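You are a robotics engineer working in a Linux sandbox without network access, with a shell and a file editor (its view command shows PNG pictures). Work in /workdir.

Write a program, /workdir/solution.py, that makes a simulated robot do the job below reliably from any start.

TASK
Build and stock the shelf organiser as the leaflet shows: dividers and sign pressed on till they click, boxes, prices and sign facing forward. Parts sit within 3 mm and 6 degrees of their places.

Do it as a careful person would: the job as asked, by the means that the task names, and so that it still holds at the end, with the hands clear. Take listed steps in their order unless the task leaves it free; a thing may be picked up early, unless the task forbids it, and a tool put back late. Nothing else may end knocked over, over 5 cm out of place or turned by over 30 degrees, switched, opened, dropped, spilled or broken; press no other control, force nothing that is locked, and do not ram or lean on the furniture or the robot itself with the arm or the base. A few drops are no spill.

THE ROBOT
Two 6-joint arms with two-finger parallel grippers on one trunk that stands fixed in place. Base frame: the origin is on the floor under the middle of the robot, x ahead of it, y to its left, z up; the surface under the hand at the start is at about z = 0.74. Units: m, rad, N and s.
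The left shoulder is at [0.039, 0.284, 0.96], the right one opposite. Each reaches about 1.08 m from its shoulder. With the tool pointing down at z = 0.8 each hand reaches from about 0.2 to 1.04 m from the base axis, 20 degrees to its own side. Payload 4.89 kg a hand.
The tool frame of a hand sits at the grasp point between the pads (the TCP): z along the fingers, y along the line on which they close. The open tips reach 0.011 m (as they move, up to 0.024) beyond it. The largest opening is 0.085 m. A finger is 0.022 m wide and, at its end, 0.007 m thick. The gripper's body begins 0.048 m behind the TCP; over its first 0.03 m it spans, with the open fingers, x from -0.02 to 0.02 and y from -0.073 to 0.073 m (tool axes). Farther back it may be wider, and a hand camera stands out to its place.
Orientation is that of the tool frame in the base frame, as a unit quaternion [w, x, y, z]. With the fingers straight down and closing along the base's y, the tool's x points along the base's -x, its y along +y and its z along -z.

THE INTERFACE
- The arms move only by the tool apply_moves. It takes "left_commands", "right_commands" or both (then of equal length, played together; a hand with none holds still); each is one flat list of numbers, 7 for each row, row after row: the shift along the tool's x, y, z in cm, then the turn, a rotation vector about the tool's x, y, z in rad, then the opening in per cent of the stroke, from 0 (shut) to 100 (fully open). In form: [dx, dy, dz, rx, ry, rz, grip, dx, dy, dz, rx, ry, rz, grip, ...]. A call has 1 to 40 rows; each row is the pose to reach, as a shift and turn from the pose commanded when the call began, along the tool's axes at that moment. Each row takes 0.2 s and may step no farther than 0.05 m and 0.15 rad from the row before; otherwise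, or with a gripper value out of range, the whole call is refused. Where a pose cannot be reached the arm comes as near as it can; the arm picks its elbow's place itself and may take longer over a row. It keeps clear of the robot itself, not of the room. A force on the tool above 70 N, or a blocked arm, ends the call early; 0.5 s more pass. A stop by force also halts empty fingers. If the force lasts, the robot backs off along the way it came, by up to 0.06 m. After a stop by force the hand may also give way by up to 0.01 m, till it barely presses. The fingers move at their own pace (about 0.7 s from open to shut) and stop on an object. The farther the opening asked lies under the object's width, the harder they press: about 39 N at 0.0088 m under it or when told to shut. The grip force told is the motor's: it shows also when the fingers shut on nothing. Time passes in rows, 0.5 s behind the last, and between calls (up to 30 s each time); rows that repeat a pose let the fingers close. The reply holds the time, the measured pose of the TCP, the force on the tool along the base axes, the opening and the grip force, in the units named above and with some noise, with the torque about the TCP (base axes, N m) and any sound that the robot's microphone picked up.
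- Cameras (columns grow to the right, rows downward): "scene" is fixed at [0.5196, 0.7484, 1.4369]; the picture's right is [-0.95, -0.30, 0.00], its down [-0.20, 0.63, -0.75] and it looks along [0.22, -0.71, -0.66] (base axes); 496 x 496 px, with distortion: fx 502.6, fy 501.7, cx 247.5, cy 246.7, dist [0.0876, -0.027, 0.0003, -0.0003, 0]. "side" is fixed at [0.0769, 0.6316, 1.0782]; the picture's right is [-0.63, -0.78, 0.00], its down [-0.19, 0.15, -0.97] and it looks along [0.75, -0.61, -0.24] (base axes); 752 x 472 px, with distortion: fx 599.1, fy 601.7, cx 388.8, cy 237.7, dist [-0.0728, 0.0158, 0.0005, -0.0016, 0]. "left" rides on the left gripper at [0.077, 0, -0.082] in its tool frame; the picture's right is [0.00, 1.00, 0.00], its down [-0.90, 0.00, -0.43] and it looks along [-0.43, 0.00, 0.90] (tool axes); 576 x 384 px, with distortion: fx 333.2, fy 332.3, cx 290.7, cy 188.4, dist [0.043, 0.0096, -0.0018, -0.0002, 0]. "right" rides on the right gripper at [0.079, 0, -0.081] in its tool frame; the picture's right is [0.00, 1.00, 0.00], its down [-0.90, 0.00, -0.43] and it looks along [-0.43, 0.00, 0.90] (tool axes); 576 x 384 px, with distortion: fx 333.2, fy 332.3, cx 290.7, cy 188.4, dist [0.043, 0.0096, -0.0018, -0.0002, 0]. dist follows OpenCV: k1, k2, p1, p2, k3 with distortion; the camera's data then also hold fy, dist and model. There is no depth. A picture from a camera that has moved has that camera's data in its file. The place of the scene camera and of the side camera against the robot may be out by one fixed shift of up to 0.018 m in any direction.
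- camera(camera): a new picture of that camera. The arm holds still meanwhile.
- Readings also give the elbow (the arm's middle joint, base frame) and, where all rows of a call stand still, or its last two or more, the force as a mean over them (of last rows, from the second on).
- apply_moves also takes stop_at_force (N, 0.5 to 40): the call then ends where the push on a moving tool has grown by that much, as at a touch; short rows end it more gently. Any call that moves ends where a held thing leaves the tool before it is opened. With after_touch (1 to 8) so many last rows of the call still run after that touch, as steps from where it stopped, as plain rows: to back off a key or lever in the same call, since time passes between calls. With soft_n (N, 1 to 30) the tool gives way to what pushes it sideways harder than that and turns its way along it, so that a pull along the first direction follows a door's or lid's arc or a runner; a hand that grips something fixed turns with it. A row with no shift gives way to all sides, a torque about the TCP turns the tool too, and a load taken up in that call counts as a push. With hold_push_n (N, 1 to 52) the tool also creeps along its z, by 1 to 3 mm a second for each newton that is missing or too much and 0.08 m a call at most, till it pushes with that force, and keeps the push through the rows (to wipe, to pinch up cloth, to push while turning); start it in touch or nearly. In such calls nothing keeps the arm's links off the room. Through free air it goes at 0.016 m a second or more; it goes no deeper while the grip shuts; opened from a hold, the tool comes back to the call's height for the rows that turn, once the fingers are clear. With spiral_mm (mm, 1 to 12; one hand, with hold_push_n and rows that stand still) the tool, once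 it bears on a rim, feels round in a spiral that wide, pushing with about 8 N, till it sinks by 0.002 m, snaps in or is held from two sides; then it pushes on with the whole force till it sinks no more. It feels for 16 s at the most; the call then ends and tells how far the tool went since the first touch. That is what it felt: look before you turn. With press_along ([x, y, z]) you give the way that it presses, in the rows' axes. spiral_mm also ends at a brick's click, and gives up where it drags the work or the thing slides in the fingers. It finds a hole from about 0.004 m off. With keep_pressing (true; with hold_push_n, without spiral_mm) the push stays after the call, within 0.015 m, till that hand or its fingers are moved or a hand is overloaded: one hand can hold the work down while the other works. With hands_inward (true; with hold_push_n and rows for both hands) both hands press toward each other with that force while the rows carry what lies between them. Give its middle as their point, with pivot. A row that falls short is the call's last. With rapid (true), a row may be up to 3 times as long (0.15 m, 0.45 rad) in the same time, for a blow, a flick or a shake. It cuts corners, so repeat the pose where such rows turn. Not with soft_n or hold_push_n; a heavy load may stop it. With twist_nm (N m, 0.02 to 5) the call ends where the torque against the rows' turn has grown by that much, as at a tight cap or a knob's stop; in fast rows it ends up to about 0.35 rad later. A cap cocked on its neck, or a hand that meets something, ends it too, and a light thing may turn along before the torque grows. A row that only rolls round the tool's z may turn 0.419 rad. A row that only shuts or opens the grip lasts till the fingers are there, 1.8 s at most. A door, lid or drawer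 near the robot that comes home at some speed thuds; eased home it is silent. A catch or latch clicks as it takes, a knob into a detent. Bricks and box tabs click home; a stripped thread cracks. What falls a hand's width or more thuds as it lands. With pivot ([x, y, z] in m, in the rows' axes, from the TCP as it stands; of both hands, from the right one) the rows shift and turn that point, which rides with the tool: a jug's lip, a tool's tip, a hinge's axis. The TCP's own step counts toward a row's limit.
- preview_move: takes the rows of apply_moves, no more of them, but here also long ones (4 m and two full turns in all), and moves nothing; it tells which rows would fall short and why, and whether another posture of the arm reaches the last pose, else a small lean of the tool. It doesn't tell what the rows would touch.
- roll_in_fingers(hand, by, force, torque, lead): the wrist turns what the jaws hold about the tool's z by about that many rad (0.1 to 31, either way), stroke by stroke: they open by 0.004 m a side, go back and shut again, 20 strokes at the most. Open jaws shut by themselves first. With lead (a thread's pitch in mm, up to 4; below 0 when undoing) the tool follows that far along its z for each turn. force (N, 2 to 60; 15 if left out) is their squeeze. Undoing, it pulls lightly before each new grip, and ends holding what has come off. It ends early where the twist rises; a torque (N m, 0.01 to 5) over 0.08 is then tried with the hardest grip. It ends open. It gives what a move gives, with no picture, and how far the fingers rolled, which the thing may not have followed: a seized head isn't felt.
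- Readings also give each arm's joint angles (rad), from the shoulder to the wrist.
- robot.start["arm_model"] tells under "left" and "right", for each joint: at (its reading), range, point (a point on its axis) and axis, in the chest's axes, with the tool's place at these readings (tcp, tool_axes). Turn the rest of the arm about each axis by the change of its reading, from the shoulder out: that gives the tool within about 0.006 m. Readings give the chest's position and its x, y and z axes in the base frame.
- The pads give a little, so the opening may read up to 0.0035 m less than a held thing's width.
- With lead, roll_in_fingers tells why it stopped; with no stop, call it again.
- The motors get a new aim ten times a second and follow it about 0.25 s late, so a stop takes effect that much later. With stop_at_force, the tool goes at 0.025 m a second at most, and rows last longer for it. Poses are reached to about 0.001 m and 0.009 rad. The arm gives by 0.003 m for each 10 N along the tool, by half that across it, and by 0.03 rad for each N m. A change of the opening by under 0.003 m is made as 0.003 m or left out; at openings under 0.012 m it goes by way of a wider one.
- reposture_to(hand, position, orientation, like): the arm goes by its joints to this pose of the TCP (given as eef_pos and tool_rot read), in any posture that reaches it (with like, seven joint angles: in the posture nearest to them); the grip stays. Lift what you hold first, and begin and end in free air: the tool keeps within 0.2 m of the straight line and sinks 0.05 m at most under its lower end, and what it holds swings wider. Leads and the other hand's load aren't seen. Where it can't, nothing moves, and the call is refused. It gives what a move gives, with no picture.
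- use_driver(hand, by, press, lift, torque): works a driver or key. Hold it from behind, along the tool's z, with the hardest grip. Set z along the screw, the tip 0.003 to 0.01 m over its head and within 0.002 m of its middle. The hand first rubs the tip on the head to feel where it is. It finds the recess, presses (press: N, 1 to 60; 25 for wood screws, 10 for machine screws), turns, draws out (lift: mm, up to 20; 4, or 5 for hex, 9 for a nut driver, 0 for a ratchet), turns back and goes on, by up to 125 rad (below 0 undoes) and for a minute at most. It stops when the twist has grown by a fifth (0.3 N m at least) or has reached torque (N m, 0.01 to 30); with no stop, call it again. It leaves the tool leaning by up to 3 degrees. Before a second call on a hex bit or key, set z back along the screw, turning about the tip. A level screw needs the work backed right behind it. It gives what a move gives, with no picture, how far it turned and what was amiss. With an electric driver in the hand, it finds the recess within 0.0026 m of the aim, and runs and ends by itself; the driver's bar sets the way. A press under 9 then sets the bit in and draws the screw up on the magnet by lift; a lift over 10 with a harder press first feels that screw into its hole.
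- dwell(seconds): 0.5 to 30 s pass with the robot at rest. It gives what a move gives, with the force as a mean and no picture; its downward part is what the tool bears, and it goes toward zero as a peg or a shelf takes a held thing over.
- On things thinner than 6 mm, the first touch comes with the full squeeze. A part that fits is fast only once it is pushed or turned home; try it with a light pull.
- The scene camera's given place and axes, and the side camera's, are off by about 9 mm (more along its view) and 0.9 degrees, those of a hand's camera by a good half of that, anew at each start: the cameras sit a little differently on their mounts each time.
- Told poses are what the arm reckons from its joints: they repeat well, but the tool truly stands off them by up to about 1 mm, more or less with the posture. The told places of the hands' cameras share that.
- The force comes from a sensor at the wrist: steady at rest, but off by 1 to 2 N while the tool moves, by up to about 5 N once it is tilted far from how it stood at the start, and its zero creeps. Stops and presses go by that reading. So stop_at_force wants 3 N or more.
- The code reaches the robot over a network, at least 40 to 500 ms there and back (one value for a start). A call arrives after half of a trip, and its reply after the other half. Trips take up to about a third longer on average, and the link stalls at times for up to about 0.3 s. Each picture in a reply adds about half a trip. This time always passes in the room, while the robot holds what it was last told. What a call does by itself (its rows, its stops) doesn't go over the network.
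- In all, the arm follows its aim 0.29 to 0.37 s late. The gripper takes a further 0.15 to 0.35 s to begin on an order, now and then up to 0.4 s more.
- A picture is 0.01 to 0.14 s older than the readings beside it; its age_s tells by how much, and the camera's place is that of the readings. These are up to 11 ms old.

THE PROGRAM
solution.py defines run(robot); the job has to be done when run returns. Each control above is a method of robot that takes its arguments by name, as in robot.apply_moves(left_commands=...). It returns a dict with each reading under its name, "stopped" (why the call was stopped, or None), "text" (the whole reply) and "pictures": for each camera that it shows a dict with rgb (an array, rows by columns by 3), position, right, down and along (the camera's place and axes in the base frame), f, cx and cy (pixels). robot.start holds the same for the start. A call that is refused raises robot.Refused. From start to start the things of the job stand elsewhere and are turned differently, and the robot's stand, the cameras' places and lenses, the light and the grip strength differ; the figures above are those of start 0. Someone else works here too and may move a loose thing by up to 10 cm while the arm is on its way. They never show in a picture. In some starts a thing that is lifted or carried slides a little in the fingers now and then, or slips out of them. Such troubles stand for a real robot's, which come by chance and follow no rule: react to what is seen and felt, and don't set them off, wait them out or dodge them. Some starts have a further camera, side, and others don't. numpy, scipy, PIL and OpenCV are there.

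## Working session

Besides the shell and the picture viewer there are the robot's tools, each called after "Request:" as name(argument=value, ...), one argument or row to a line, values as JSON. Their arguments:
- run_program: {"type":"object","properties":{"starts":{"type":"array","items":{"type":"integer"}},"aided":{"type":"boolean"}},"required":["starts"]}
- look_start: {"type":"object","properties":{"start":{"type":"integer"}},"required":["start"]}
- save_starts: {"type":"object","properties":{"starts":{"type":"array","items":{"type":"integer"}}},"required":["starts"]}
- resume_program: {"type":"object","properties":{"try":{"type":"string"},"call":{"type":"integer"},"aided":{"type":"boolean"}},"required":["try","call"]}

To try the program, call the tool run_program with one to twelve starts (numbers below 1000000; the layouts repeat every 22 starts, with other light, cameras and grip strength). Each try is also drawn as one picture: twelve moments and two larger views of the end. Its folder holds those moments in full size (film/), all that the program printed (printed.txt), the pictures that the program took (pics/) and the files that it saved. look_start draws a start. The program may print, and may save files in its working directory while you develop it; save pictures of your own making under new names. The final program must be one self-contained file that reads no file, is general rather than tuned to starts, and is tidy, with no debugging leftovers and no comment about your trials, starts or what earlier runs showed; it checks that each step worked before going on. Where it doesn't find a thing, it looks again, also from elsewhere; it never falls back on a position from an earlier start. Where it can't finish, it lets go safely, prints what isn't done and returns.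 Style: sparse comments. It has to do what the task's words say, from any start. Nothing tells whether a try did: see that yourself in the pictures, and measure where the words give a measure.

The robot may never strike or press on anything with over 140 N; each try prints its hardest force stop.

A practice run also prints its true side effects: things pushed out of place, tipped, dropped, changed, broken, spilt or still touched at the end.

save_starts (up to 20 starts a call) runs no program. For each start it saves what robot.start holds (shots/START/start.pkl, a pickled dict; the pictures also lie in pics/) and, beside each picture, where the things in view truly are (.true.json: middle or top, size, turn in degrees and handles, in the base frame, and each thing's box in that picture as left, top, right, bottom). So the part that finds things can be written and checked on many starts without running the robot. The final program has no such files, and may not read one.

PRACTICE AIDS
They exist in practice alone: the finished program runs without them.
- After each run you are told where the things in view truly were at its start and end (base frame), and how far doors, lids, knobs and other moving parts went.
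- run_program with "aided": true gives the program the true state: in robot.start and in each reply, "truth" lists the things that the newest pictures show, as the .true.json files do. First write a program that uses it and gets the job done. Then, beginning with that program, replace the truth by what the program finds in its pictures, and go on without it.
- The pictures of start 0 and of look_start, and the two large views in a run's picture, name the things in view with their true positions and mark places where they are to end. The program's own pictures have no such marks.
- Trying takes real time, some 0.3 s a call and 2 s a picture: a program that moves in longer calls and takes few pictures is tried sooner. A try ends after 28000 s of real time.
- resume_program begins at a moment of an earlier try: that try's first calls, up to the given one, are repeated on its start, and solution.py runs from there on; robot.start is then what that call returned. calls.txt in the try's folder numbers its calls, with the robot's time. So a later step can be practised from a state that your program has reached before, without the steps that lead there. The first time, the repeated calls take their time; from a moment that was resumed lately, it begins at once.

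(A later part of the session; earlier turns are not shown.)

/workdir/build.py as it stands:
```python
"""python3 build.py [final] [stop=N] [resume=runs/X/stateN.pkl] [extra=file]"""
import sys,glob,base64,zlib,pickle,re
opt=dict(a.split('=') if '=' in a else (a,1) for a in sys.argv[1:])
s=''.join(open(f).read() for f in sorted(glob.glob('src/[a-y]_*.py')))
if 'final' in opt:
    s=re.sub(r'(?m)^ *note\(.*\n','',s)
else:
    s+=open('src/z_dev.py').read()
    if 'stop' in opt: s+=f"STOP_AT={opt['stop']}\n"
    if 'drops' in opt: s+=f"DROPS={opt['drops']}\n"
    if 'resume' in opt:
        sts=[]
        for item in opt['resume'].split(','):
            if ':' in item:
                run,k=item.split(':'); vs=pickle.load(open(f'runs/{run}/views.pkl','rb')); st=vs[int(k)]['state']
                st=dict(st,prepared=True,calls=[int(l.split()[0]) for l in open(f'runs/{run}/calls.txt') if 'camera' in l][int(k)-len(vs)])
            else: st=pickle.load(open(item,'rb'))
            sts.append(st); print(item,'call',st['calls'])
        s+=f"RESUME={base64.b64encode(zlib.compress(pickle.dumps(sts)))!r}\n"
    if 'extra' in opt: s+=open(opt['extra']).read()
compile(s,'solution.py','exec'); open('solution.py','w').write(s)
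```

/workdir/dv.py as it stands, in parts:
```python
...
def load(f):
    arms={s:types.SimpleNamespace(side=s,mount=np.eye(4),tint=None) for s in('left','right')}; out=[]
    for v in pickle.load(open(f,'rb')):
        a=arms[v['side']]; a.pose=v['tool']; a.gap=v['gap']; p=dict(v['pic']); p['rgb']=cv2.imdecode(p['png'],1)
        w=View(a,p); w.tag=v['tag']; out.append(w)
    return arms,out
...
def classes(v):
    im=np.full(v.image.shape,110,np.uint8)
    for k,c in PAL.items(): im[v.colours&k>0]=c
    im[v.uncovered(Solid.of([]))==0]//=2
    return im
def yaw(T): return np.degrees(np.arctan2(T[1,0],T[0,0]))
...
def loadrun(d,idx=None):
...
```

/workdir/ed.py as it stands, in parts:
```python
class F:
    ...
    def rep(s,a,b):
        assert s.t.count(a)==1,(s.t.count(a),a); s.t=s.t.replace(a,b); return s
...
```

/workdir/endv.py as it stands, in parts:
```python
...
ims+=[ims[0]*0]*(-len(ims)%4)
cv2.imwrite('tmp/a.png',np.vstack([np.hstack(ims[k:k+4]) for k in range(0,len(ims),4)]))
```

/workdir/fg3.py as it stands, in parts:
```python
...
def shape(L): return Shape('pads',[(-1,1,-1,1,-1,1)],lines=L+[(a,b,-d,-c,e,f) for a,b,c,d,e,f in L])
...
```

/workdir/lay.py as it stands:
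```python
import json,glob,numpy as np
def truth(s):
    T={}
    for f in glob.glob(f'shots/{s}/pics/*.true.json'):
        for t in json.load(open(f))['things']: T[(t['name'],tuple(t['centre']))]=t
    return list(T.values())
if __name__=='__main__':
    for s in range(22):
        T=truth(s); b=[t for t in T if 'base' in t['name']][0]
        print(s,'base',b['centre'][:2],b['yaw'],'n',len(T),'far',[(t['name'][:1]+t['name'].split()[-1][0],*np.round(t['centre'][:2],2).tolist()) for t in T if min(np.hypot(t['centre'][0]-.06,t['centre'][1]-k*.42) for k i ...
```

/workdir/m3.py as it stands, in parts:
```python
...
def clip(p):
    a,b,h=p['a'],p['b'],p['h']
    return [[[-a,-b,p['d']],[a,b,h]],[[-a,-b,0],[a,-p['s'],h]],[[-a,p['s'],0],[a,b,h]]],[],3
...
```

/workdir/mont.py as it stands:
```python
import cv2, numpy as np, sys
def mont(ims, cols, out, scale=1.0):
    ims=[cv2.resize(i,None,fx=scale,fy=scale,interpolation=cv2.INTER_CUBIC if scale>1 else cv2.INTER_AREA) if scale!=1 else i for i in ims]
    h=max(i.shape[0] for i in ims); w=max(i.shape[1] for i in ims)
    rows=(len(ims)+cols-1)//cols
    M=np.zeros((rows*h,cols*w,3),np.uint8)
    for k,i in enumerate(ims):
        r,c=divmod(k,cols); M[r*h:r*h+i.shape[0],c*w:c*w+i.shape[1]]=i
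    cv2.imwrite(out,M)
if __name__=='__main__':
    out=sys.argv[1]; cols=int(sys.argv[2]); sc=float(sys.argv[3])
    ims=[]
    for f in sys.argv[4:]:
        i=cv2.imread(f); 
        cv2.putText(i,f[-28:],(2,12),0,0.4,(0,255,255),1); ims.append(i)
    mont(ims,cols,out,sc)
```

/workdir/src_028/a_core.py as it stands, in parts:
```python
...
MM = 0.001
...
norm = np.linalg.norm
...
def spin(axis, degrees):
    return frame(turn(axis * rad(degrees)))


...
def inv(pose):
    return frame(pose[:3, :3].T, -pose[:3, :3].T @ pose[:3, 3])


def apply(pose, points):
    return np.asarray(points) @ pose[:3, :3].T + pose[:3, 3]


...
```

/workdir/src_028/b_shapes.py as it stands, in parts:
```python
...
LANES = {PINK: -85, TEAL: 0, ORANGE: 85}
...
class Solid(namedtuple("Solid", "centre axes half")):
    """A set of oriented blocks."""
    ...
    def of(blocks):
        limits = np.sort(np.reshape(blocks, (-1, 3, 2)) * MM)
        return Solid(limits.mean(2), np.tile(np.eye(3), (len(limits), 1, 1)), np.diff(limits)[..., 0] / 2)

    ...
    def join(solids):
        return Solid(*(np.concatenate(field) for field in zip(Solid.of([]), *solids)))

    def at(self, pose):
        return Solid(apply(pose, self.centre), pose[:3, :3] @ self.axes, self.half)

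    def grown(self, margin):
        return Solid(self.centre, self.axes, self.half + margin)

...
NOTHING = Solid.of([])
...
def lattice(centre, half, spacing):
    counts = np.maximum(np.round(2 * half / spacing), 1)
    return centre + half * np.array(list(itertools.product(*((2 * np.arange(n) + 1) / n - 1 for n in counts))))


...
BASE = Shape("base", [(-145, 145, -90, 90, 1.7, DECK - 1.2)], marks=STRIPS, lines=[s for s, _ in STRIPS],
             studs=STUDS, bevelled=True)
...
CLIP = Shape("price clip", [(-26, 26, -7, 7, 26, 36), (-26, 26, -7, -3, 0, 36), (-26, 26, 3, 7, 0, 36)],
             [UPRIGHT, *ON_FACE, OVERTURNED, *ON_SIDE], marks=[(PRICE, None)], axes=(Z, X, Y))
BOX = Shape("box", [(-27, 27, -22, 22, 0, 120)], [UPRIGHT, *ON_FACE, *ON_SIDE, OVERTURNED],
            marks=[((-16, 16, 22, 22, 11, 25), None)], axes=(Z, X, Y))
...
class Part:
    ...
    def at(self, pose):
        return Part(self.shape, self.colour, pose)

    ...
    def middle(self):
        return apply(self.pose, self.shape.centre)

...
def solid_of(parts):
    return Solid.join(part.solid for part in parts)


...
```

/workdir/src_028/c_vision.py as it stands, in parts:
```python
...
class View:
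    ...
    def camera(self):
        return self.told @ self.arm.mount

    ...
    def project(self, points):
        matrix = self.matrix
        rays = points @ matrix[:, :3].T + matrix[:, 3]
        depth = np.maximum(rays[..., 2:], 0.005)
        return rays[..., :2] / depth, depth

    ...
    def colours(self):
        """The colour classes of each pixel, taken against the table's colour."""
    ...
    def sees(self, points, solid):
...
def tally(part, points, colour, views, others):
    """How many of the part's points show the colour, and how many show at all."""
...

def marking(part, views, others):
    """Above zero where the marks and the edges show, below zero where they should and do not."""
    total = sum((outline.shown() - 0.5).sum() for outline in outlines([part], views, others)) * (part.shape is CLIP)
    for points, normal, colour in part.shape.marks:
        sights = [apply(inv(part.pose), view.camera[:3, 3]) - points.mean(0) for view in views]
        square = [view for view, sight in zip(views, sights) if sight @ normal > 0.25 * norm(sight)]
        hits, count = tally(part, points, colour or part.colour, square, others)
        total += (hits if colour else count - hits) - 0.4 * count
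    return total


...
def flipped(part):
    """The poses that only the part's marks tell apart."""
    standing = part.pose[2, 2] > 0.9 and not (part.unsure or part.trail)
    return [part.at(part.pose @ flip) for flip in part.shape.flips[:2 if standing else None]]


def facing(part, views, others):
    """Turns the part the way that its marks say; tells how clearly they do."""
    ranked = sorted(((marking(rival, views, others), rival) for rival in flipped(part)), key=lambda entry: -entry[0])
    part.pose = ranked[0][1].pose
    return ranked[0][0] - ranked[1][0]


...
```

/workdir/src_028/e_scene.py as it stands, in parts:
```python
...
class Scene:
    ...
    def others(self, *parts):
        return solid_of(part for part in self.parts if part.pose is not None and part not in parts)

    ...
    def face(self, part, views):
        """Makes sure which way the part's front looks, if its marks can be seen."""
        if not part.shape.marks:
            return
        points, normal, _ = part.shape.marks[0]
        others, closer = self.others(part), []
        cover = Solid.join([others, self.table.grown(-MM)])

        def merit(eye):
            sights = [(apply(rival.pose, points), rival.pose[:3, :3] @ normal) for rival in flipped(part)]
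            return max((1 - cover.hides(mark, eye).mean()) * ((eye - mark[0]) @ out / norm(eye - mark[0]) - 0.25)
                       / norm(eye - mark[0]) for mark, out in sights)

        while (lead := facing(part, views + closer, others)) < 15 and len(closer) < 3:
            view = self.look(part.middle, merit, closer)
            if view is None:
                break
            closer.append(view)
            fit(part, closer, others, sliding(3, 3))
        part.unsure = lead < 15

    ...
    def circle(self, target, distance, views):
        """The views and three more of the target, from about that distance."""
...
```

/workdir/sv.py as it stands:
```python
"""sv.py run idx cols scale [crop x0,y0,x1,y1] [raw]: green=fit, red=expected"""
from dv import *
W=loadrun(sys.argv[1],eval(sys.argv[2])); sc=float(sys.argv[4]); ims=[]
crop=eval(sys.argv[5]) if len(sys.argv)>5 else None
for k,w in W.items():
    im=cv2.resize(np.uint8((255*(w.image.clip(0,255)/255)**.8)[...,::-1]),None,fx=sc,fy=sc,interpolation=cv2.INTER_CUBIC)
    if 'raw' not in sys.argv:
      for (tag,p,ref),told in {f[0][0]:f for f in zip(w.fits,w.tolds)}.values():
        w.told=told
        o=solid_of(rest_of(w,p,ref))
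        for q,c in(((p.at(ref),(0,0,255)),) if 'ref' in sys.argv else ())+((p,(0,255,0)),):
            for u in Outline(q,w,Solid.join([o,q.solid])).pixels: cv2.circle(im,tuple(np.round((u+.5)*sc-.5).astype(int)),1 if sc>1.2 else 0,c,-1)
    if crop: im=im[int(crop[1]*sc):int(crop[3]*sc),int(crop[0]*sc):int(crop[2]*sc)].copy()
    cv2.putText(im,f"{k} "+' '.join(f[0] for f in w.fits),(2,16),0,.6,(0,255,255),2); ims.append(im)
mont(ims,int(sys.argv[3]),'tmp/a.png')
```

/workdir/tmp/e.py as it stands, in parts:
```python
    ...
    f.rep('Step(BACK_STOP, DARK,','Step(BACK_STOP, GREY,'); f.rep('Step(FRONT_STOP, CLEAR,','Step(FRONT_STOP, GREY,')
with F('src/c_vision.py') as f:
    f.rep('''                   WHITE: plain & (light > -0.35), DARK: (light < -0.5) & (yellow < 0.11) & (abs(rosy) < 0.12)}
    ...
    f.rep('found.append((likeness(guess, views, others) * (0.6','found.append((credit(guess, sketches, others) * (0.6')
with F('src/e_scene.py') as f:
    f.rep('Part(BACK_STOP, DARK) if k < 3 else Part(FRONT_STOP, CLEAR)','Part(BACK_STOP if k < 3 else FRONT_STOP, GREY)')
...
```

```bash
cd /workdir && export OMP_NUM_THREADS=1 && cat > t33.py <<'EOF'
from dv import *
W=loadrun('028_start58',range(26)); V=[W[k] for k in range(22)]
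P=W[22].parts
for p in P:
    if p.shape in (BOX,CLIP): 
        o=solid_of(q for q in P if q is not p)
        print(p,p.middle.round(3),round(yaw(p.pose)),[round(marking(r,V,o),1) for r in flipped(p)])
p=min(P,key=lambda q:norm(q.middle-(.681,-.075,.8))); o=solid_of(q for q in P if q is not p)
ims=[]
for k in range(25):
    v=W[k]; m=[marking(r,[v],o) for r in flipped(p)]
    if any(m):
        print(k,v.arm.side,np.round(m,1),[tally(r,r.shape.marks[0][0],r.colour,[v],o) for r in flipped(p)])
        c=v.project(p.middle[None])[0][0].astype(int); 
        for src in (np.uint8(v.image.clip(0,255)[...,::-1]),classes(v)):
            im=cv2.resize(src,None,fx=2,fy=2,interpolation=cv2.INTER_CUBIC)
            for r,col in zip(flipped(p),((0,255,0),(0,0,255))):
                pts=apply(r.pose,r.shape.marks[0][0]); pts=pts[v.sees(pts,Solid.join([o,r.solid]))]
                for u in v.project(pts)[0][::3]: cv2.circle(im,tuple((u*2).round().astype(int)),0,col,-1)
            im=cv2.copyMakeBorder(im,400,400,400,400,0)[c[1]*2+400-130:c[1]*2+400+130,c[0]*2+400-130:c[0]*2+400+130].copy(); cv2.putText(im,str(k),(2,16),0,.6,(0,255,255),2); ims.append(im)
mont(ims,6,'tmp/a.png')
EOF
python3 t33.py
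```

```text
pink box [ 0.787 -0.434  0.8  ] -63 [np.float64(8.6), np.float64(-26.0)]
pink box [ 0.945 -0.168  0.8  ] 123 [np.float64(106.4), np.float32(0.0)]
teal box [ 0.681 -0.075  0.8  ] 91 [np.float64(34.8), np.float32(0.0)]
teal box [ 0.734 -0.252  0.8  ] 55 [np.float64(45.8), np.float32(0.0)]
orange box [ 0.833 -0.214  0.8  ] 82 [np.float64(118.8), np.float32(0.0)]
orange box [ 0.652 -0.205  0.8  ] -167 [np.float32(0.0), np.float64(-17.6)]
pink price clip [ 0.753 -0.522  0.758] 69 [np.float32(346.3), np.float64(286.7)]
teal price clip [ 0.779 -0.128  0.758] 143 [np.float64(1363.9), np.float64(1070.1)]
orange price clip [ 0.969 -0.473  0.758] -167 [np.float64(672.9), np.float32(552.9)]
4 left [18.  0.] [(np.int64(0), 30), (0, 0)]
10 right [16.8  0. ] [(np.int64(0), 28), (0, 0)]
```

View /workdir/tmp/a.png

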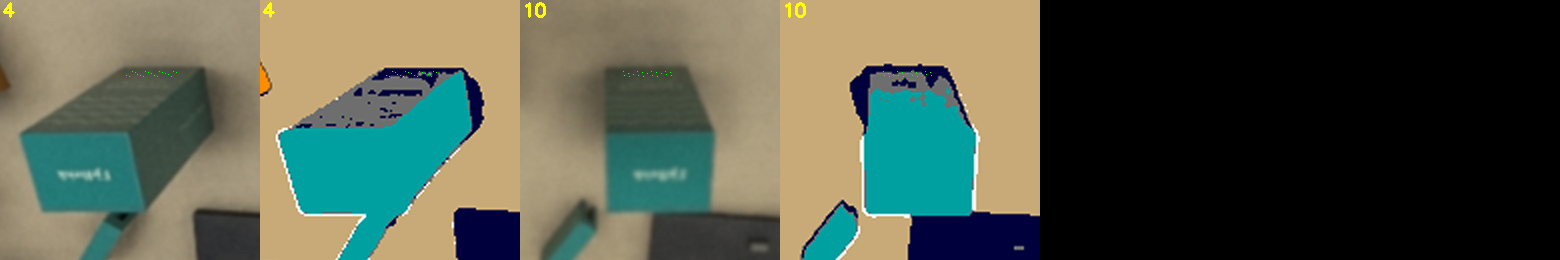

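```bash
cd /workdir && export OMP_NUM_THREADS=1 && cat > t34.py <<'EOF'
"""collect rectified box faces (front/back) from the survey views of runs, with truth-by-end label unknown -> use program's pose"""
from dv import *
import os
out=[]
for d in sorted(glob.glob('runs/02[78]_*')):
    name=d[5:]; raw=pickle.load(open(d+'/views.pkl','rb'))
    k0=next(k for k,v in enumerate(raw) if v.get('fits') and v['fits'][0][0]=='seen'); del raw
    W=loadrun(name,range(k0+1)); P=W[k0].parts
    for b,p in enumerate(P):
        if p.shape is not BOX: continue
        pose=p.pose
        if name=='028_start58' and norm(p.middle-(.681,-.075,.8))<.02: pose=pose@spin(Z,180)
        o=solid_of(q for q in P)
        for face,T in (('back',pose),('front',pose@spin(Z,180))):
            g=np.stack(np.meshgrid(np.arange(26.5,-27,-1),[22],np.arange(119.5,0,-1),indexing='ij'),-1)[:,0].transpose(1,0,2)*MM
            pts=apply(T,g.reshape(-1,3))
            for k in range(k0):
                v=W[k]; s=apply(inv(T),v.camera[:3,3])-np.array([0,22,18])*MM; c=s[1]/norm(s)
                if c<.15: continue
                seen=v.sees(pts,o).reshape(120,54)
                if seen[95:109,11:43].mean()<.3: continue
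                im=cv2.remap(v.image,v.project(pts)[0].reshape(120,54,2).astype(np.float32),None,cv2.INTER_LINEAR)
                out.append(dict(run=name,box=b,colour=p.colour,face=face,k=k,cos=c,dist=norm(s),im=im.astype(np.float16),seen=seen))
pickle.dump(out,open('tmp/faces.pkl','wb')); print(len(out))
EOF
time python3 t34.py && cat > t35.py <<'EOF'
from dv import *
F=pickle.load(open('tmp/faces.pkl','rb')); rng=np.random.default_rng(1); rows=[]
for face in('back','front'):
    for col in LANES:
        S=sorted([f for f in F if f['face']==face and f['colour']==col and f['seen'].mean()>.9],key=lambda f:f['cos'])
        for i in np.linspace(0,len(S)-1,12).astype(int):
            f=S[i]; im=cv2.resize(np.uint8(f['im'].astype(float).clip(0,255)[...,::-1]),None,fx=1.6,fy=1.4); cv2.putText(im,f"{f['cos']:.2f}",(2,10),0,.4,(0,255,255),1); rows.append(im)
mont(rows,18,'tmp/a.png')
EOF
python3 t35.py
```

```text
787
real	0m12.295s
user	0m12.556s
sys	0m0.984s
```

View /workdir/tmp/a.png

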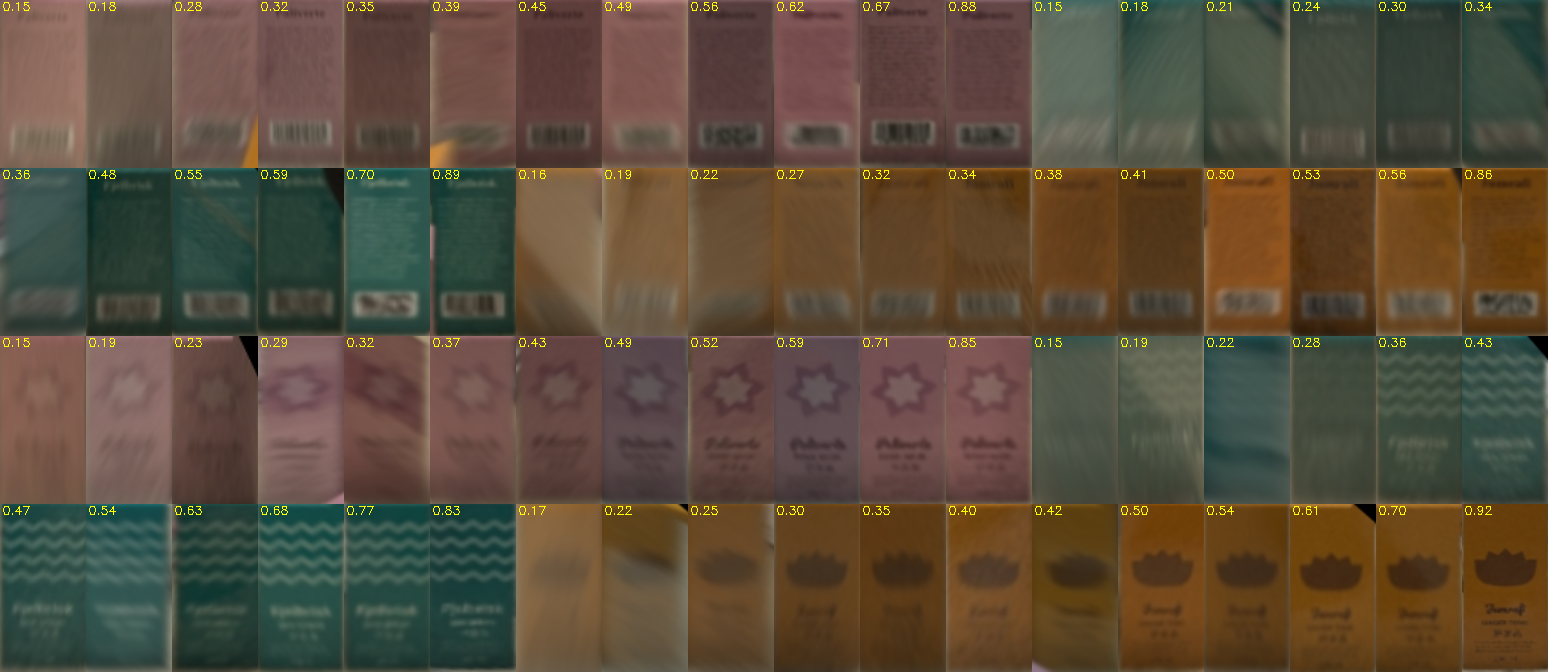

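```bash
cd /workdir && export OMP_NUM_THREADS=1 && cat > t36.py <<'EOF'
from dv import *
out=[]
CTRL={BOX:Solid.of([(-20,20,22,22,31,40)]),CLIP:Solid.of([(-22,22,-7,-7,32,34)])}
for d in sorted(glob.glob('runs/02[678]_*')+glob.glob('runs/019_*')+glob.glob('runs/020_*')):
    name=d[5:]
    try: raw=pickle.load(open(d+'/views.pkl','rb'))
    except Exception: continue
    k0=next(k for k,v in enumerate(raw) if v.get('fits') and v['fits'][0][0]=='seen'); del raw
    if k0<20: continue
    W=loadrun(name,range(k0+1)); P=W[k0].parts
    for b,p in enumerate(P):
        if p.shape not in (BOX,CLIP): continue
        if name=='028_start58' and norm(p.middle-(.681,-.075,.8))<.02: p=p.at(p.pose@spin(Z,180))
        o=solid_of(q for q in P if q is not P[b]); pts,nrm,_=p.shape.marks[0]; c=CTRL[p.shape]; cp=lattice(c.centre[0],c.half[0],2*MM)
        for marked,q in ((1,p),(0,p.at(p.pose@spin(Z,180)))):
            for k in range(k0):
                v=W[k]; s=apply(inv(q.pose),v.camera[:3,3])-pts.mean(0); cs=s@nrm/norm(s)
                if cs<.2: continue
                h,n=tally(q,pts,p.colour,[v],o)
                if n: out.append((name,b,p.shape.name,p.colour,marked,k,cs,norm(s),h,n,*tally(q,cp,p.colour,[v],o)))
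pickle.dump(out,open('tmp/marks.pkl','wb')); print(len(out))
EOF
time python3 t36.py; cat > t37.py <<'EOF'
import pickle,numpy as np
D=pickle.load(open('tmp/marks.pkl','rb'))
for sh in('box','price clip'):
  for col,cn in((8,'pink'),(32,'teal'),(4,'orange')):
    for m in(1,0):
        s=''
        for lo,hi in((.25,.35),(.35,.45),(.45,.55),(.55,.7),(.7,1)):
            a=np.array([1-d[8]/d[9] for d in D if d[2]==sh and d[3]==col and d[4]==m and lo<=d[6]<hi and d[9]>=8])
            s+=f" | n{len(a):3d} "+(' '.join(f'{x:.2f}' for x in np.percentile(a,[0,5,50] if m else [50,95,100])) if len(a) else '')
        print(f'{sh[:5]:5s} {cn:6s}',m,s)
EOF
python3 t37.py
```

```text
1820
box   pink   1  | n 45 0.46 0.59 0.78 | n 38 0.39 0.52 0.65 | n 30 0.38 0.44 0.72 | n 57 0.48 0.53 0.64 | n 38 0.36 0.49 0.66
box   pink   0  | n 45 0.00 0.00 0.00 | n 50 0.00 0.00 0.00 | n 37 0.00 0.00 0.00 | n 38 0.00 0.32 0.67 | n 25 0.00 0.02 0.22
box   teal   1  | n 38 0.50 0.69 1.00 | n 18 0.57 0.66 0.86 | n 33 0.58 0.63 0.74 | n 48 0.58 0.62 0.74 | n 21 0.53 0.57 0.77
box   teal   0  | n 38 0.00 0.76 1.00 | n 31 0.00 0.00 0.37 | n 49 0.00 0.00 0.19 | n 64 0.00 0.10 0.17 | n 46 0.00 0.00 0.00
box   orange 1  | n 28 0.65 0.68 0.88 | n 22 0.39 0.43 0.73 | n 21 0.60 0.67 0.73 | n 10 0.61 0.63 0.72 | n 11 0.55 0.56 0.74
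box   orange 0  | n 40 0.00 0.12 0.56 | n 50 0.00 0.00 0.50 | n 29 0.00 0.00 0.00 | n 53 0.00 0.00 0.20 | n 30 0.00 0.00 0.14
price pink   1  | n 16 0.74 0.74 0.90 | n 13 0.84 0.85 0.94 | n 10 0.80 0.83 0.91 | n 11 0.76 0.81 0.93 | n 15 0.60 0.74 0.94
price pink   0  | n 34 0.00 0.03 0.10 | n  9 0.00 0.00 0.00 | n  8 0.00 0.00 0.00 | n 11 0.00 0.00 0.00 | n 10 0.00 0.32 0.37
price teal   1  | n 26 0.73 0.90 1.00 | n 22 0.81 0.86 0.98 | n 32 0.84 0.90 0.99 | n 28 0.90 0.90 0.96 | n  6 0.94 0.95 0.98
price teal   0  | n 17 0.08 0.82 0.83 | n 24 0.00 0.26 0.94 | n 25 0.00 0.20 0.30 | n 31 0.00 0.26 0.39 | n 12 0.00 0.00 0.00
price orange 1  | n 23 0.56 0.58 0.85 | n 11 0.79 0.82 0.88 | n  7 0.82 0.82 0.86 | n  8 0.87 0.87 0.92 | n  7 0.86 0.87 0.99
price orange 0  | n 17 0.00 0.31 0.90 | n 20 0.00 0.04 0.88 | n 19 0.00 0.01 0.08 | n 21 0.00 0.00 0.01 | n 10 0.00 0.00 0.00
real	0m11.939s
user	0m12.210s
sys	0m1.793s
```

```bash
cd /workdir && export OMP_NUM_THREADS=1 && cat > t38.py <<'EOF'
from dv import *
D=pickle.load(open('tmp/marks.pkl','rb'))
bad=[d for d in D if d[6]>.45 and d[9]>=8 and ((1-d[8]/d[9]>.25) if not d[4] else (1-d[8]/d[9]<.45))]
ims=[]
for d in bad:
    print(d[0],d[2],d[3],'marked',d[4],'v',d[5],f'cos {d[6]:.2f} dist {d[7]:.2f} own {d[8]}/{d[9]} ctrl {d[10]}/{d[11]}')
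    W=loadrun(d[0],[d[5],22]); v=W[d[5]]
    raw=pickle.load(open(f'runs/{d[0]}/views.pkl','rb')); k0=next(k for k,v_ in enumerate(raw) if v_.get('fits') and v_['fits'][0][0]=='seen'); del raw
    p=loadrun(d[0],[k0])[k0].parts[d[1]]
    c=v.project((p.middle*[1,1,0]+[0,0,.76])[None])[0][0].astype(int)
    for src in (np.uint8(255*(v.image.clip(0,255)[...,::-1]/255)**.7),classes(v)):
        im=cv2.resize(src,None,fx=2,fy=2,interpolation=cv2.INTER_CUBIC)
        im=cv2.copyMakeBorder(im,400,400,400,400,0)[c[1]*2+400-70:c[1]*2+400+70,c[0]*2+400-70:c[0]*2+400+70].copy(); cv2.putText(im,str(len(ims)//2),(2,16),0,.6,(0,255,255),2); ims.append(im)
mont(ims,10,'tmp/a.png')
EOF
python3 t38.py
```

```text
019_start23 box 8 marked 1 v 8 cos 0.50 dist 0.58 own 23/40 ctrl 36/41
019_start23 box 8 marked 1 v 11 cos 0.51 dist 0.48 own 21/34 ctrl 24/37
019_start23 box 8 marked 0 v 10 cos 0.65 dist 0.64 own 7/12 ctrl 15/15
019_start26 price clip 8 marked 0 v 12 cos 0.73 dist 0.62 own 12/19 ctrl 2/3
019_start27 box 8 marked 0 v 8 cos 0.56 dist 0.49 own 6/18 ctrl 45/45
020_start31 price clip 32 marked 0 v 11 cos 0.47 dist 0.49 own 16/23 ctrl 4/5
020_start31 price clip 32 marked 0 v 13 cos 0.67 dist 0.52 own 12/17 ctrl 2/3
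020_start31 price clip 32 marked 0 v 15 cos 0.67 dist 0.53 own 11/18 ctrl 2/3
027_start43 box 8 marked 1 v 14 cos 0.71 dist 0.70 own 11/19 ctrl 6/6
027_start45 box 8 marked 0 v 10 cos 0.65 dist 0.63 own 9/13 ctrl 13/14
027_start45 box 8 marked 1 v 19 cos 0.74 dist 0.51 own 9/14 ctrl 0/0
```

View /workdir/tmp/a.png

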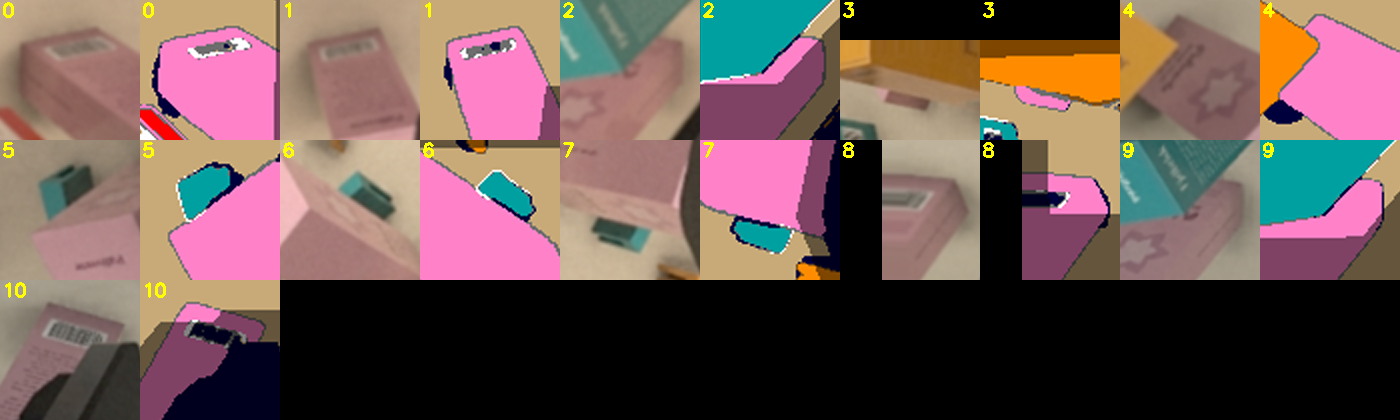

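```bash
cd /workdir && export OMP_NUM_THREADS=1 && cat > e_.py <<'EOF'
from ed import *
with F('src/c_vision.py') as f:
    f.rep("""def marking(part, views, others):
""","""# The cosine of the most glancing view in which a glossy face keeps its colours.
GLANCING = 0.45


def marking(part, views, others):
""")
    f.rep("if sight @ normal > 0.25 * norm(sight)]","if sight @ normal > GLANCING * norm(sight)]")
    f.rep("colour or part.colour, square, others)","colour or part.colour, square, others.grown(3 * MM))")
with F('src/e_scene.py') as f:
    f.rep("cover = Solid.join([others, self.table.grown(-MM)])","cover = Solid.join([others.grown(3 * MM), self.table.grown(-MM)])")
    f.rep("norm(eye - mark[0]) - 0.25)","norm(eye - mark[0]) - GLANCING)")
    f.rep("while (lead := facing(part, views + closer, others)) < 15 and","while (lead := facing(part, views + closer, others)) < 25 and")
EOF
python3 e_.py; cat > t39.py <<'EOF'
from dv import *
import collections
R=collections.defaultdict(list)
for d in sorted(glob.glob('runs/02[678]_*')+glob.glob('runs/019_*')+glob.glob('runs/020_*')):
    name=d[5:]
    try: raw=pickle.load(open(d+'/views.pkl','rb'))
    except Exception: continue
    k0=next(k for k,v in enumerate(raw) if v.get('fits') and v['fits'][0][0]=='seen'); del raw
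    if k0<20: continue
    W=loadrun(name,range(k0+1)); P=W[k0].parts; V=[W[k] for k in range(min(22,k0))]
    for b,p in enumerate(P):
        if not p.shape.marks: continue
        if name=='028_start58' and norm(p.middle-(.681,-.075,.8))<.02: p=p.at(p.pose@spin(Z,180))
        o=solid_of(q for q in P if q is not P[b]) if p.shape is not BASE else NOTHING
        vs=V[:12] if p.shape is BASE else V
        m=[marking(r,vs,o) for r in flipped(p)]; R[p.shape.name].append(m[0]-m[1])
        if m[0]-m[1]<-1: print(name,p,m)
for k,v in R.items(): v=np.array(v); print(k,len(v),'min',v.min().round(1),'<15',(v<15).sum(),'<25',(v<25).sum(),'median',np.median(v).round())
EOF
python3 t39.py
```

```text
base 32 min 420.2 <15 0 <25 0 median 518.0
sign 32 min 115.6 <15 0 <25 0 median 296.0
box 192 min 0.0 <15 58 <25 92 median 26.0
price clip 96 min -0.0 <15 14 <25 18 median 64.0
```

```bash
cd /workdir && for s in 48 49 50 51 52 53 54 55 56 57 59; do echo "== $s snaps $(grep -c '!! .*snap' runs/028_start$s/log.txt)"; grep -v "^===" runs/028_start$s/log.txt | awk '/trying again|found|audit|drag|spiral|pop|thud|!! None/ {print} /\] lower/ {s=$0; gsub(/[\[\]]/," ",s); n=split(s,a," "); if (a[n]>4.5) print}' | cut -c1-130 | head -12; done
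```

```text
== 48 snaps 5
[88 244s] audit v27 v29 [-2.   0.9 -0. ][-0.  -0.  -0.1] 0.88 rack 
[88 244s] audit v27 v28 v29 [-0.   1.6  0. ][ 0.  -0.   0.2] 0.85 teal box 
[88 244s] found v27 v28 v29 base [0.806 0.044 0.746] [ 0. -0.  1.] 0.84
[193 471s] lower False [-0.6 -0.1  6.7]
the pink box is not where it was; trying again
[666 1568s] found v138 v139 v140 pink box [ 0.714 -0.488  0.8  ] [0. 0. 1.] 0.77
[675 1606s] found v138 v139 v140 v141 v142 v143 pink box [ 0.714 -0.488  0.8  ] [ 0. -0.  1.] 0.64
[684 1654s] audit v138 v139 v140 v141 v142 v143 v144 v145 v146 [-0.6 -0.1  0. ][ 0.  -0.   0.5] 0.65 teal box 
[684 1654s] found v138 v139 v140 v141 v142 v143 v144 v145 v146 pink box [ 0.714 -0.488  0.801] [ 0. -0.  1.] 0.67
== 49 snaps 5
[68 156s] audit v23 v25 [-1.   0.8  0. ][-0.   0.  -0.3] 0.86 rack 
[68 156s] found v23 v24 v25 base [0.795 0.113 0.746] [ 0. -0.  1.] 0.91
== 50 snaps 5
[56]   !! None stopped in row 16 (left hand): the held thing left the tool; the commanded pose is now the measured one
[68 163s] audit v23 v25 [-1.3  0.8 -0. ][ 0.   0.  -0.5] 0.85 rack 
[68 163s] found v23 v24 v25 base [0.801 0.067 0.746] [-0.  0.  1.] 0.87
the front stop is not in its place; trying again
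the pink box is not in its place; trying again
the orange box is not in its place; trying again
== 51 snaps 5
== 52 snaps 5
[68 168s] found v23 v24 v25 base [0.763 0.026 0.746] [ 0. -0.  1.] 0.90
[246 514s] lower False [-0.3  0.8  5.3]
[317 638s] lower False [ 0.3  0.4 44.6]
== 53 snaps 5
[69]   !! None stopped in row 12 (right hand): the held thing left the tool; the commanded pose is now the measured one
[81 196s] audit v25 v26 v27 [-0.9  0.2 -0. ][0.  0.  1.3] 0.90 teal box 
[81 196s] found v25 v26 v27 base [ 0.829 -0.091  0.746] [-0. -0.  1.] 0.89
[90]   !! None stopped in row 9 (left hand): the held thing left the tool; the commanded pose is now the measured one
[103 259s] found v29 v30 v31 base [ 0.801 -0.083  0.746] [-0. -0.  1.] 0.95
[124 320s] found v33 v34 v35 base [ 0.771 -0.066  0.746] [-0. -0.  1.] 0.92
[261 608s] lower False [ 0.1 -0.5  6.2]
the teal box is not in its place; trying again
[835 1824s] lower False [ 1.  -0.5  7. ]
== 54 snaps 5
the divider is not where it was; trying again
[61 148s] found v23 v24 v25 divider [0.957 0.414 0.75 ] [0. 1. 0.] 0.86
[183]   !! thud stopped in row 21 (left hand): the held thing left the tool; the commanded pose is now the measured one
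the divider slipped out of the fingers; trying again
[192 400s] found v45 v46 v47 divider [0.86 0.5  0.75] [-0.  1.  0.] 0.91
== 55 snaps 6
[75 187s] audit v25 v27 [-1.3  0.9 -0. ][-0.  -0.  -0.2] 0.83 rack 
[75 187s] found v25 v26 v27 base [0.817 0.101 0.746] [-0. -0.  1.] 0.90
[142]   !! snap, thud stopped in row 5 (left hand): the held thing left the tool; the commanded pose is now the measured one
the divider slipped out of the fingers; trying again
[143]   !! None stopped in row 2 (left hand): the held thing left the tool; the commanded pose is now the measured one
the left hand was stopped on its way; trying again
[152 330s] found v38 v39 v40 divider [0.8   0.144 0.777] [-0.  0.  1.] 0.56
[161 364s] found v38 v39 v40 v41 v42 v43 divider [0.801 0.144 0.776] [-0.  0.  1.] 0.53
[172 412s] found v38 v39 v40 v41 v42 v43 v44 v45 v46 divider [0.801 0.144 0.777] [-0.  0.  1.] 0.61
[181 459s] found v38 v39 v40 v41 v42 v43 v44 v45 v46 v47 v48 v49 divider [0.801 0.144 0.777] [-0.  0.  1.] 0.60
[189]   !! pop 
[199 517s] lower False [ 0.2 -0.2  5.4]
== 56 snaps 5
[73]   !! None stopped in row 6 (left hand): the held thing left the tool; the commanded pose is now the measured one
the divider slipped out of the fingers; trying again
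[83 215s] found v26 v27 v28 divider [0.91  0.182 0.764] [-0. -0.  1.] 0.86
[158]   !! None stopped in row 6 (left hand): the held thing left the tool; the commanded pose is now the measured one
the divider slipped out of the fingers; trying again
[167 401s] found v39 v40 v41 divider [0.879 0.404 0.764] [0. 0. 1.] 0.92
[175]   !! None stopped in row 8 (left hand): the held thing left the tool; the commanded pose is now the measured one
the divider slipped out of the fingers; trying again
[184 448s] found v43 v44 v45 divider [0.889 0.282 0.764] [-0. -0.  1.] 0.86
[338 778s] lower False [ 0.3  0.2 44.6]
the pink box is not in its place; trying again
[764 1703s] lower False [ 0.3 -0.6 15.4]
== 57 snaps 5
[117 253s] audit v32 v34 [-1.6  0.6 -0. ][-0.  -0.  -0.2] 0.79 rack 
[117 253s] found v32 v33 v34 base [0.817 0.012 0.746] [0. 0. 1.] 0.96
[137 305s] found v36 v37 v38 base [ 0.798 -0.003  0.746] [-0. -0.  1.] 0.91
[369 733s] lower False [ 0.2 -0.8 45.7]
[453 881s] lower False [-0.3 -0.5 45.6]
the teal box is not in its place; trying again
== 59 snaps 5
[67 162s] audit v23 v24 [-1.7  0.5 -0. ][-0. -0.  0.] 0.81 rack 
[67 162s] audit v23 v24 [-0.2 -0.  -0.4][0.  0.1 0. ] 0.61 divider 
[67 162s] found v23 v24 v25 base [0.831 0.111 0.746] [-0. -0.  1.] 0.88
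[87 213s] found v27 v28 v29 base [0.814 0.057 0.746] [-0. -0.  1.] 0.95
```

```bash
cd /workdir && export OMP_NUM_THREADS=1 && grep -n -B3 -A2 "pink box is not where" runs/028_start48/log.txt | cut -c1-170; grep -n -B9 -A22 "snap, thud" runs/028_start55/log.txt | cut -c1-170; grep "^#14[0-3] " runs/028_start55/replies.txt | cut -c1-420; python3 sv.py 028_start48 '[137,138,139,140,141,142]' 3 0.8
```

```text
265-=== step 16 call 654
266-[654 1536s] leg pink box [ 0.714 -0.488  0.8  ] [('r', 'x54', [-0.0, -0.5, 0.9], [0.81, 0.14], 0.0)]
267-[658 1548s] seen v137 [-0.  -1.1 -0. ][ 0.  -0.   0.2] 0.41 
268:the pink box is not where it was; trying again
269-[666 1568s] found v138 v139 v140 pink box [ 0.714 -0.488  0.8  ] [0. 0. 1.] 0.77
270-[675 1606s] found v138 v139 v140 v141 v142 v143 pink box [ 0.714 -0.488  0.8  ] [ 0. -0.  1.] 0.64
27-[115 260s] leg divider [1.021 0.341 0.75 ] [('l', 'x14', [-0.0, 0.9, 0.5], [0.93, 0.38], 0.0)]
28-[120 271s] seen v34 [ 0.5 -0.   0.6][-0. -0. -0.] 0.59 
29-[123 277s] grip 0.014 0.0142
30-[127 285s] hold v35 [-0.1 -0.5  0.8][ 0.1  0.1 -0. ] 0.87 
31-[129 289s] down [-0.1 -0.2  0. ]
32-[132 292s] seen v36 [-0.4  0.1 -0. ][-0.   0.   0.2] 0.95 
33-[132 292s] leg divider [0.925 0.375 0.764] [('l', 'y4', [-0.0, -0.0, 1.0], [0.8, 0.14], 0.0)]
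34-[136 300s] seen v37 [-0.5  0.6 -0. ][0.  0.  0.1] 0.82 
35-[139 306s] grip 0.004 0.004
36:[142]   !! snap, thud stopped in row 5 (left hand): the held thing left the tool; the commanded pose is now the measured one
37-the divider slipped out of the fingers; trying again
38-[143]   !! None stopped in row 2 (left hand): the held thing left the tool; the commanded pose is now the measured one
39-the left hand was stopped on its way; trying again
40-[152 330s] found v38 v39 v40 divider [0.8   0.144 0.777] [-0.  0.  1.] 0.56
41-[161 364s] found v38 v39 v40 v41 v42 v43 divider [0.801 0.144 0.776] [-0.  0.  1.] 0.53
42-[172 412s] found v38 v39 v40 v41 v42 v43 v44 v45 v46 divider [0.801 0.144 0.777] [-0.  0.  1.] 0.61
43-[181 459s] found v38 v39 v40 v41 v42 v43 v44 v45 v46 v47 v48 v49 divider [0.801 0.144 0.777] [-0.  0.  1.] 0.60
44-[181 459s] leg divider [0.801 0.144 0.777] [('l', 'y4', [-0.3, -0.0, 1.0], [0.8, 0.14], 0.0)]
45-[185 495s] seen v50 [-0.4 -0.2 -0. ][ 0.  -0.   0.2] 0.82 
46-[188 501s] grip 0.004 0.004
47-[189]   !! pop 
48-[194 510s] base v51 [-0.   0.2  0.2] 0.86 0.07 
49-[194 510s] base v52 [-0.7  2.3  1.1] 0.91 0.26 
50-[194 510s] hold v51 v52 [-0.6  0.   1.9][ 0.  -0.2 -0. ] 0.94 
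51-[199 517s] lower False [ 0.2 -0.2  5.4]
52-[200 519s] press 25 
53-[201]   !! snap 
54-[201 521s] press 40 snap
55-=== step 2 call 204
56-[204 525s] leg divider [0.942 0.538 0.75 ] [('l', 'x14', [-0.0, 0.9, 0.5], [0.93, 0.45], 0.0)]
57-[209 537s] seen v53 [ 0.4 -0.   0.2][-0.  -0.1  0. ] 0.89 
58-[212 543s] grip 0.014 0.0142
#140 ['left_commands'] n=2 last=[-0.00899, -0.00304, -1.49997, 0.0, 0.0, 0.0, 0.0] "t: 307.0\nleft_eef_pos: [0.9245, 0.3758, 0.7964]\nleft_tool_rot: [0.003, -0.004, 1.0, -0.001]\nleft_ft_force: [0.2, -0.5, -0.9]\nleft_ft_torque: [0.07, 0.03, -0.02]\nleft_finger_gap: 0.004\nleft_grasp_force: 40.3\nleft_joint angles: [-0.105, 1.101, 0.0, 0.766, 1.873, 1.569, -0.099]\nleft_elbow: [0.4382, 0.4529, 1.153]\nright_eef_pos: 
#141 ['left_commands'] n=10 last=[12.45433, -23.15093, -13.43975, -0.00192, 0.00603, 0.03451, 0.0] "t: 309.8\nleft_eef_pos: [0.8004, 0.143, 0.9298]\nleft_tool_rot: [-0.002, 0.014, 1.0, 0.002]\nleft_ft_force: [0.3, -0.5, -0.8]\nleft_ft_torque: [0.08, 0.05, -0.01]\nleft_finger_gap: 0.004\nleft_grasp_force: 39.8\nleft_joint angles: [0.188, 0.78, 0.0, 1.023, 1.799, 1.574, 0.161]\nleft_elbow: [0.3519, 0.3568, 1.2621]\nrig
#142 ['left_commands'] n=7 last=[-0.10737, 0.01134, 11.92808, 0.00395, -0.00405, -0.00149, 0.0] "t: 311.6\nleft_eef_pos: [0.8024, 0.1441, 0.8216]\nleft_tool_rot: [-0.002, 0.014, 1.0, 0.001]\nleft_ft_force: [-0.2, 0.3, 1.6]\nleft_ft_torque: [0.0, 0.0, 0.02]\nleft_finger_gap: 0.0\nleft_grasp_force: 34.4\nleft_joint angles: [0.187, 0.878, 0.0, 1.133, 2.007, 1.573, 0.159]\nleft_elbow: [0.3801, 0.3529, 1.2312]\nright_eef_
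#143 ['left_commands'] n=8 last=[0.05976, 0.02884, -14.83985, 0.0, -0.0, 0.0, 0.0] "t: 312.6\nleft_eef_pos: [0.8055, 0.1431, 0.859]\nleft_tool_rot: [-0.001, 0.014, 1.0, 0.001]\nleft_ft_force: [-0.5, -0.4, -0.6]\nleft_ft_torque: [0.06, -0.07, -0.01]\nleft_finger_gap: 0.0\nleft_grasp_force: 35.8\nleft_joint angles: [0.187, 0.846, 0.0, 1.089, 1.934, 1.573, 0.159]\nleft_elbow: [0.3713, 0.3539, 1.242]\nright_eef_pos: [0.5
```

View /workdir/tmp/a.png

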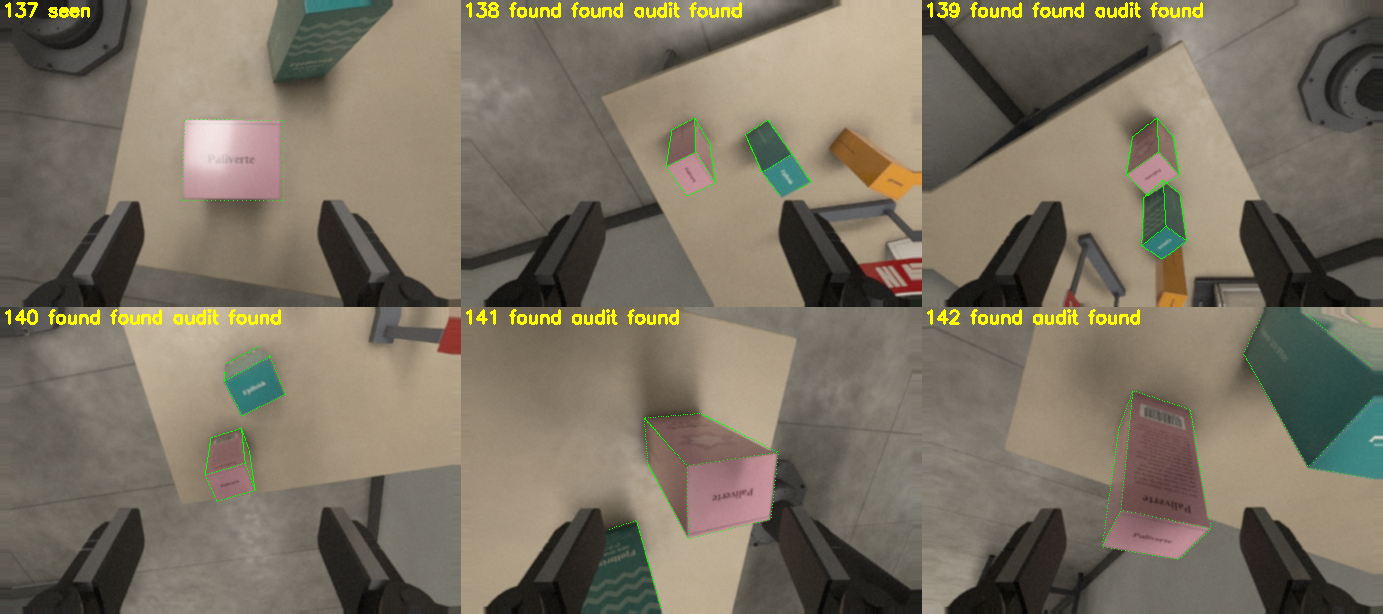

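```bash
cd /workdir && python3 build.py drops='range(0,20)' && rm -rf src_029 && cp -r src src_029
```

```text
(no output)
```

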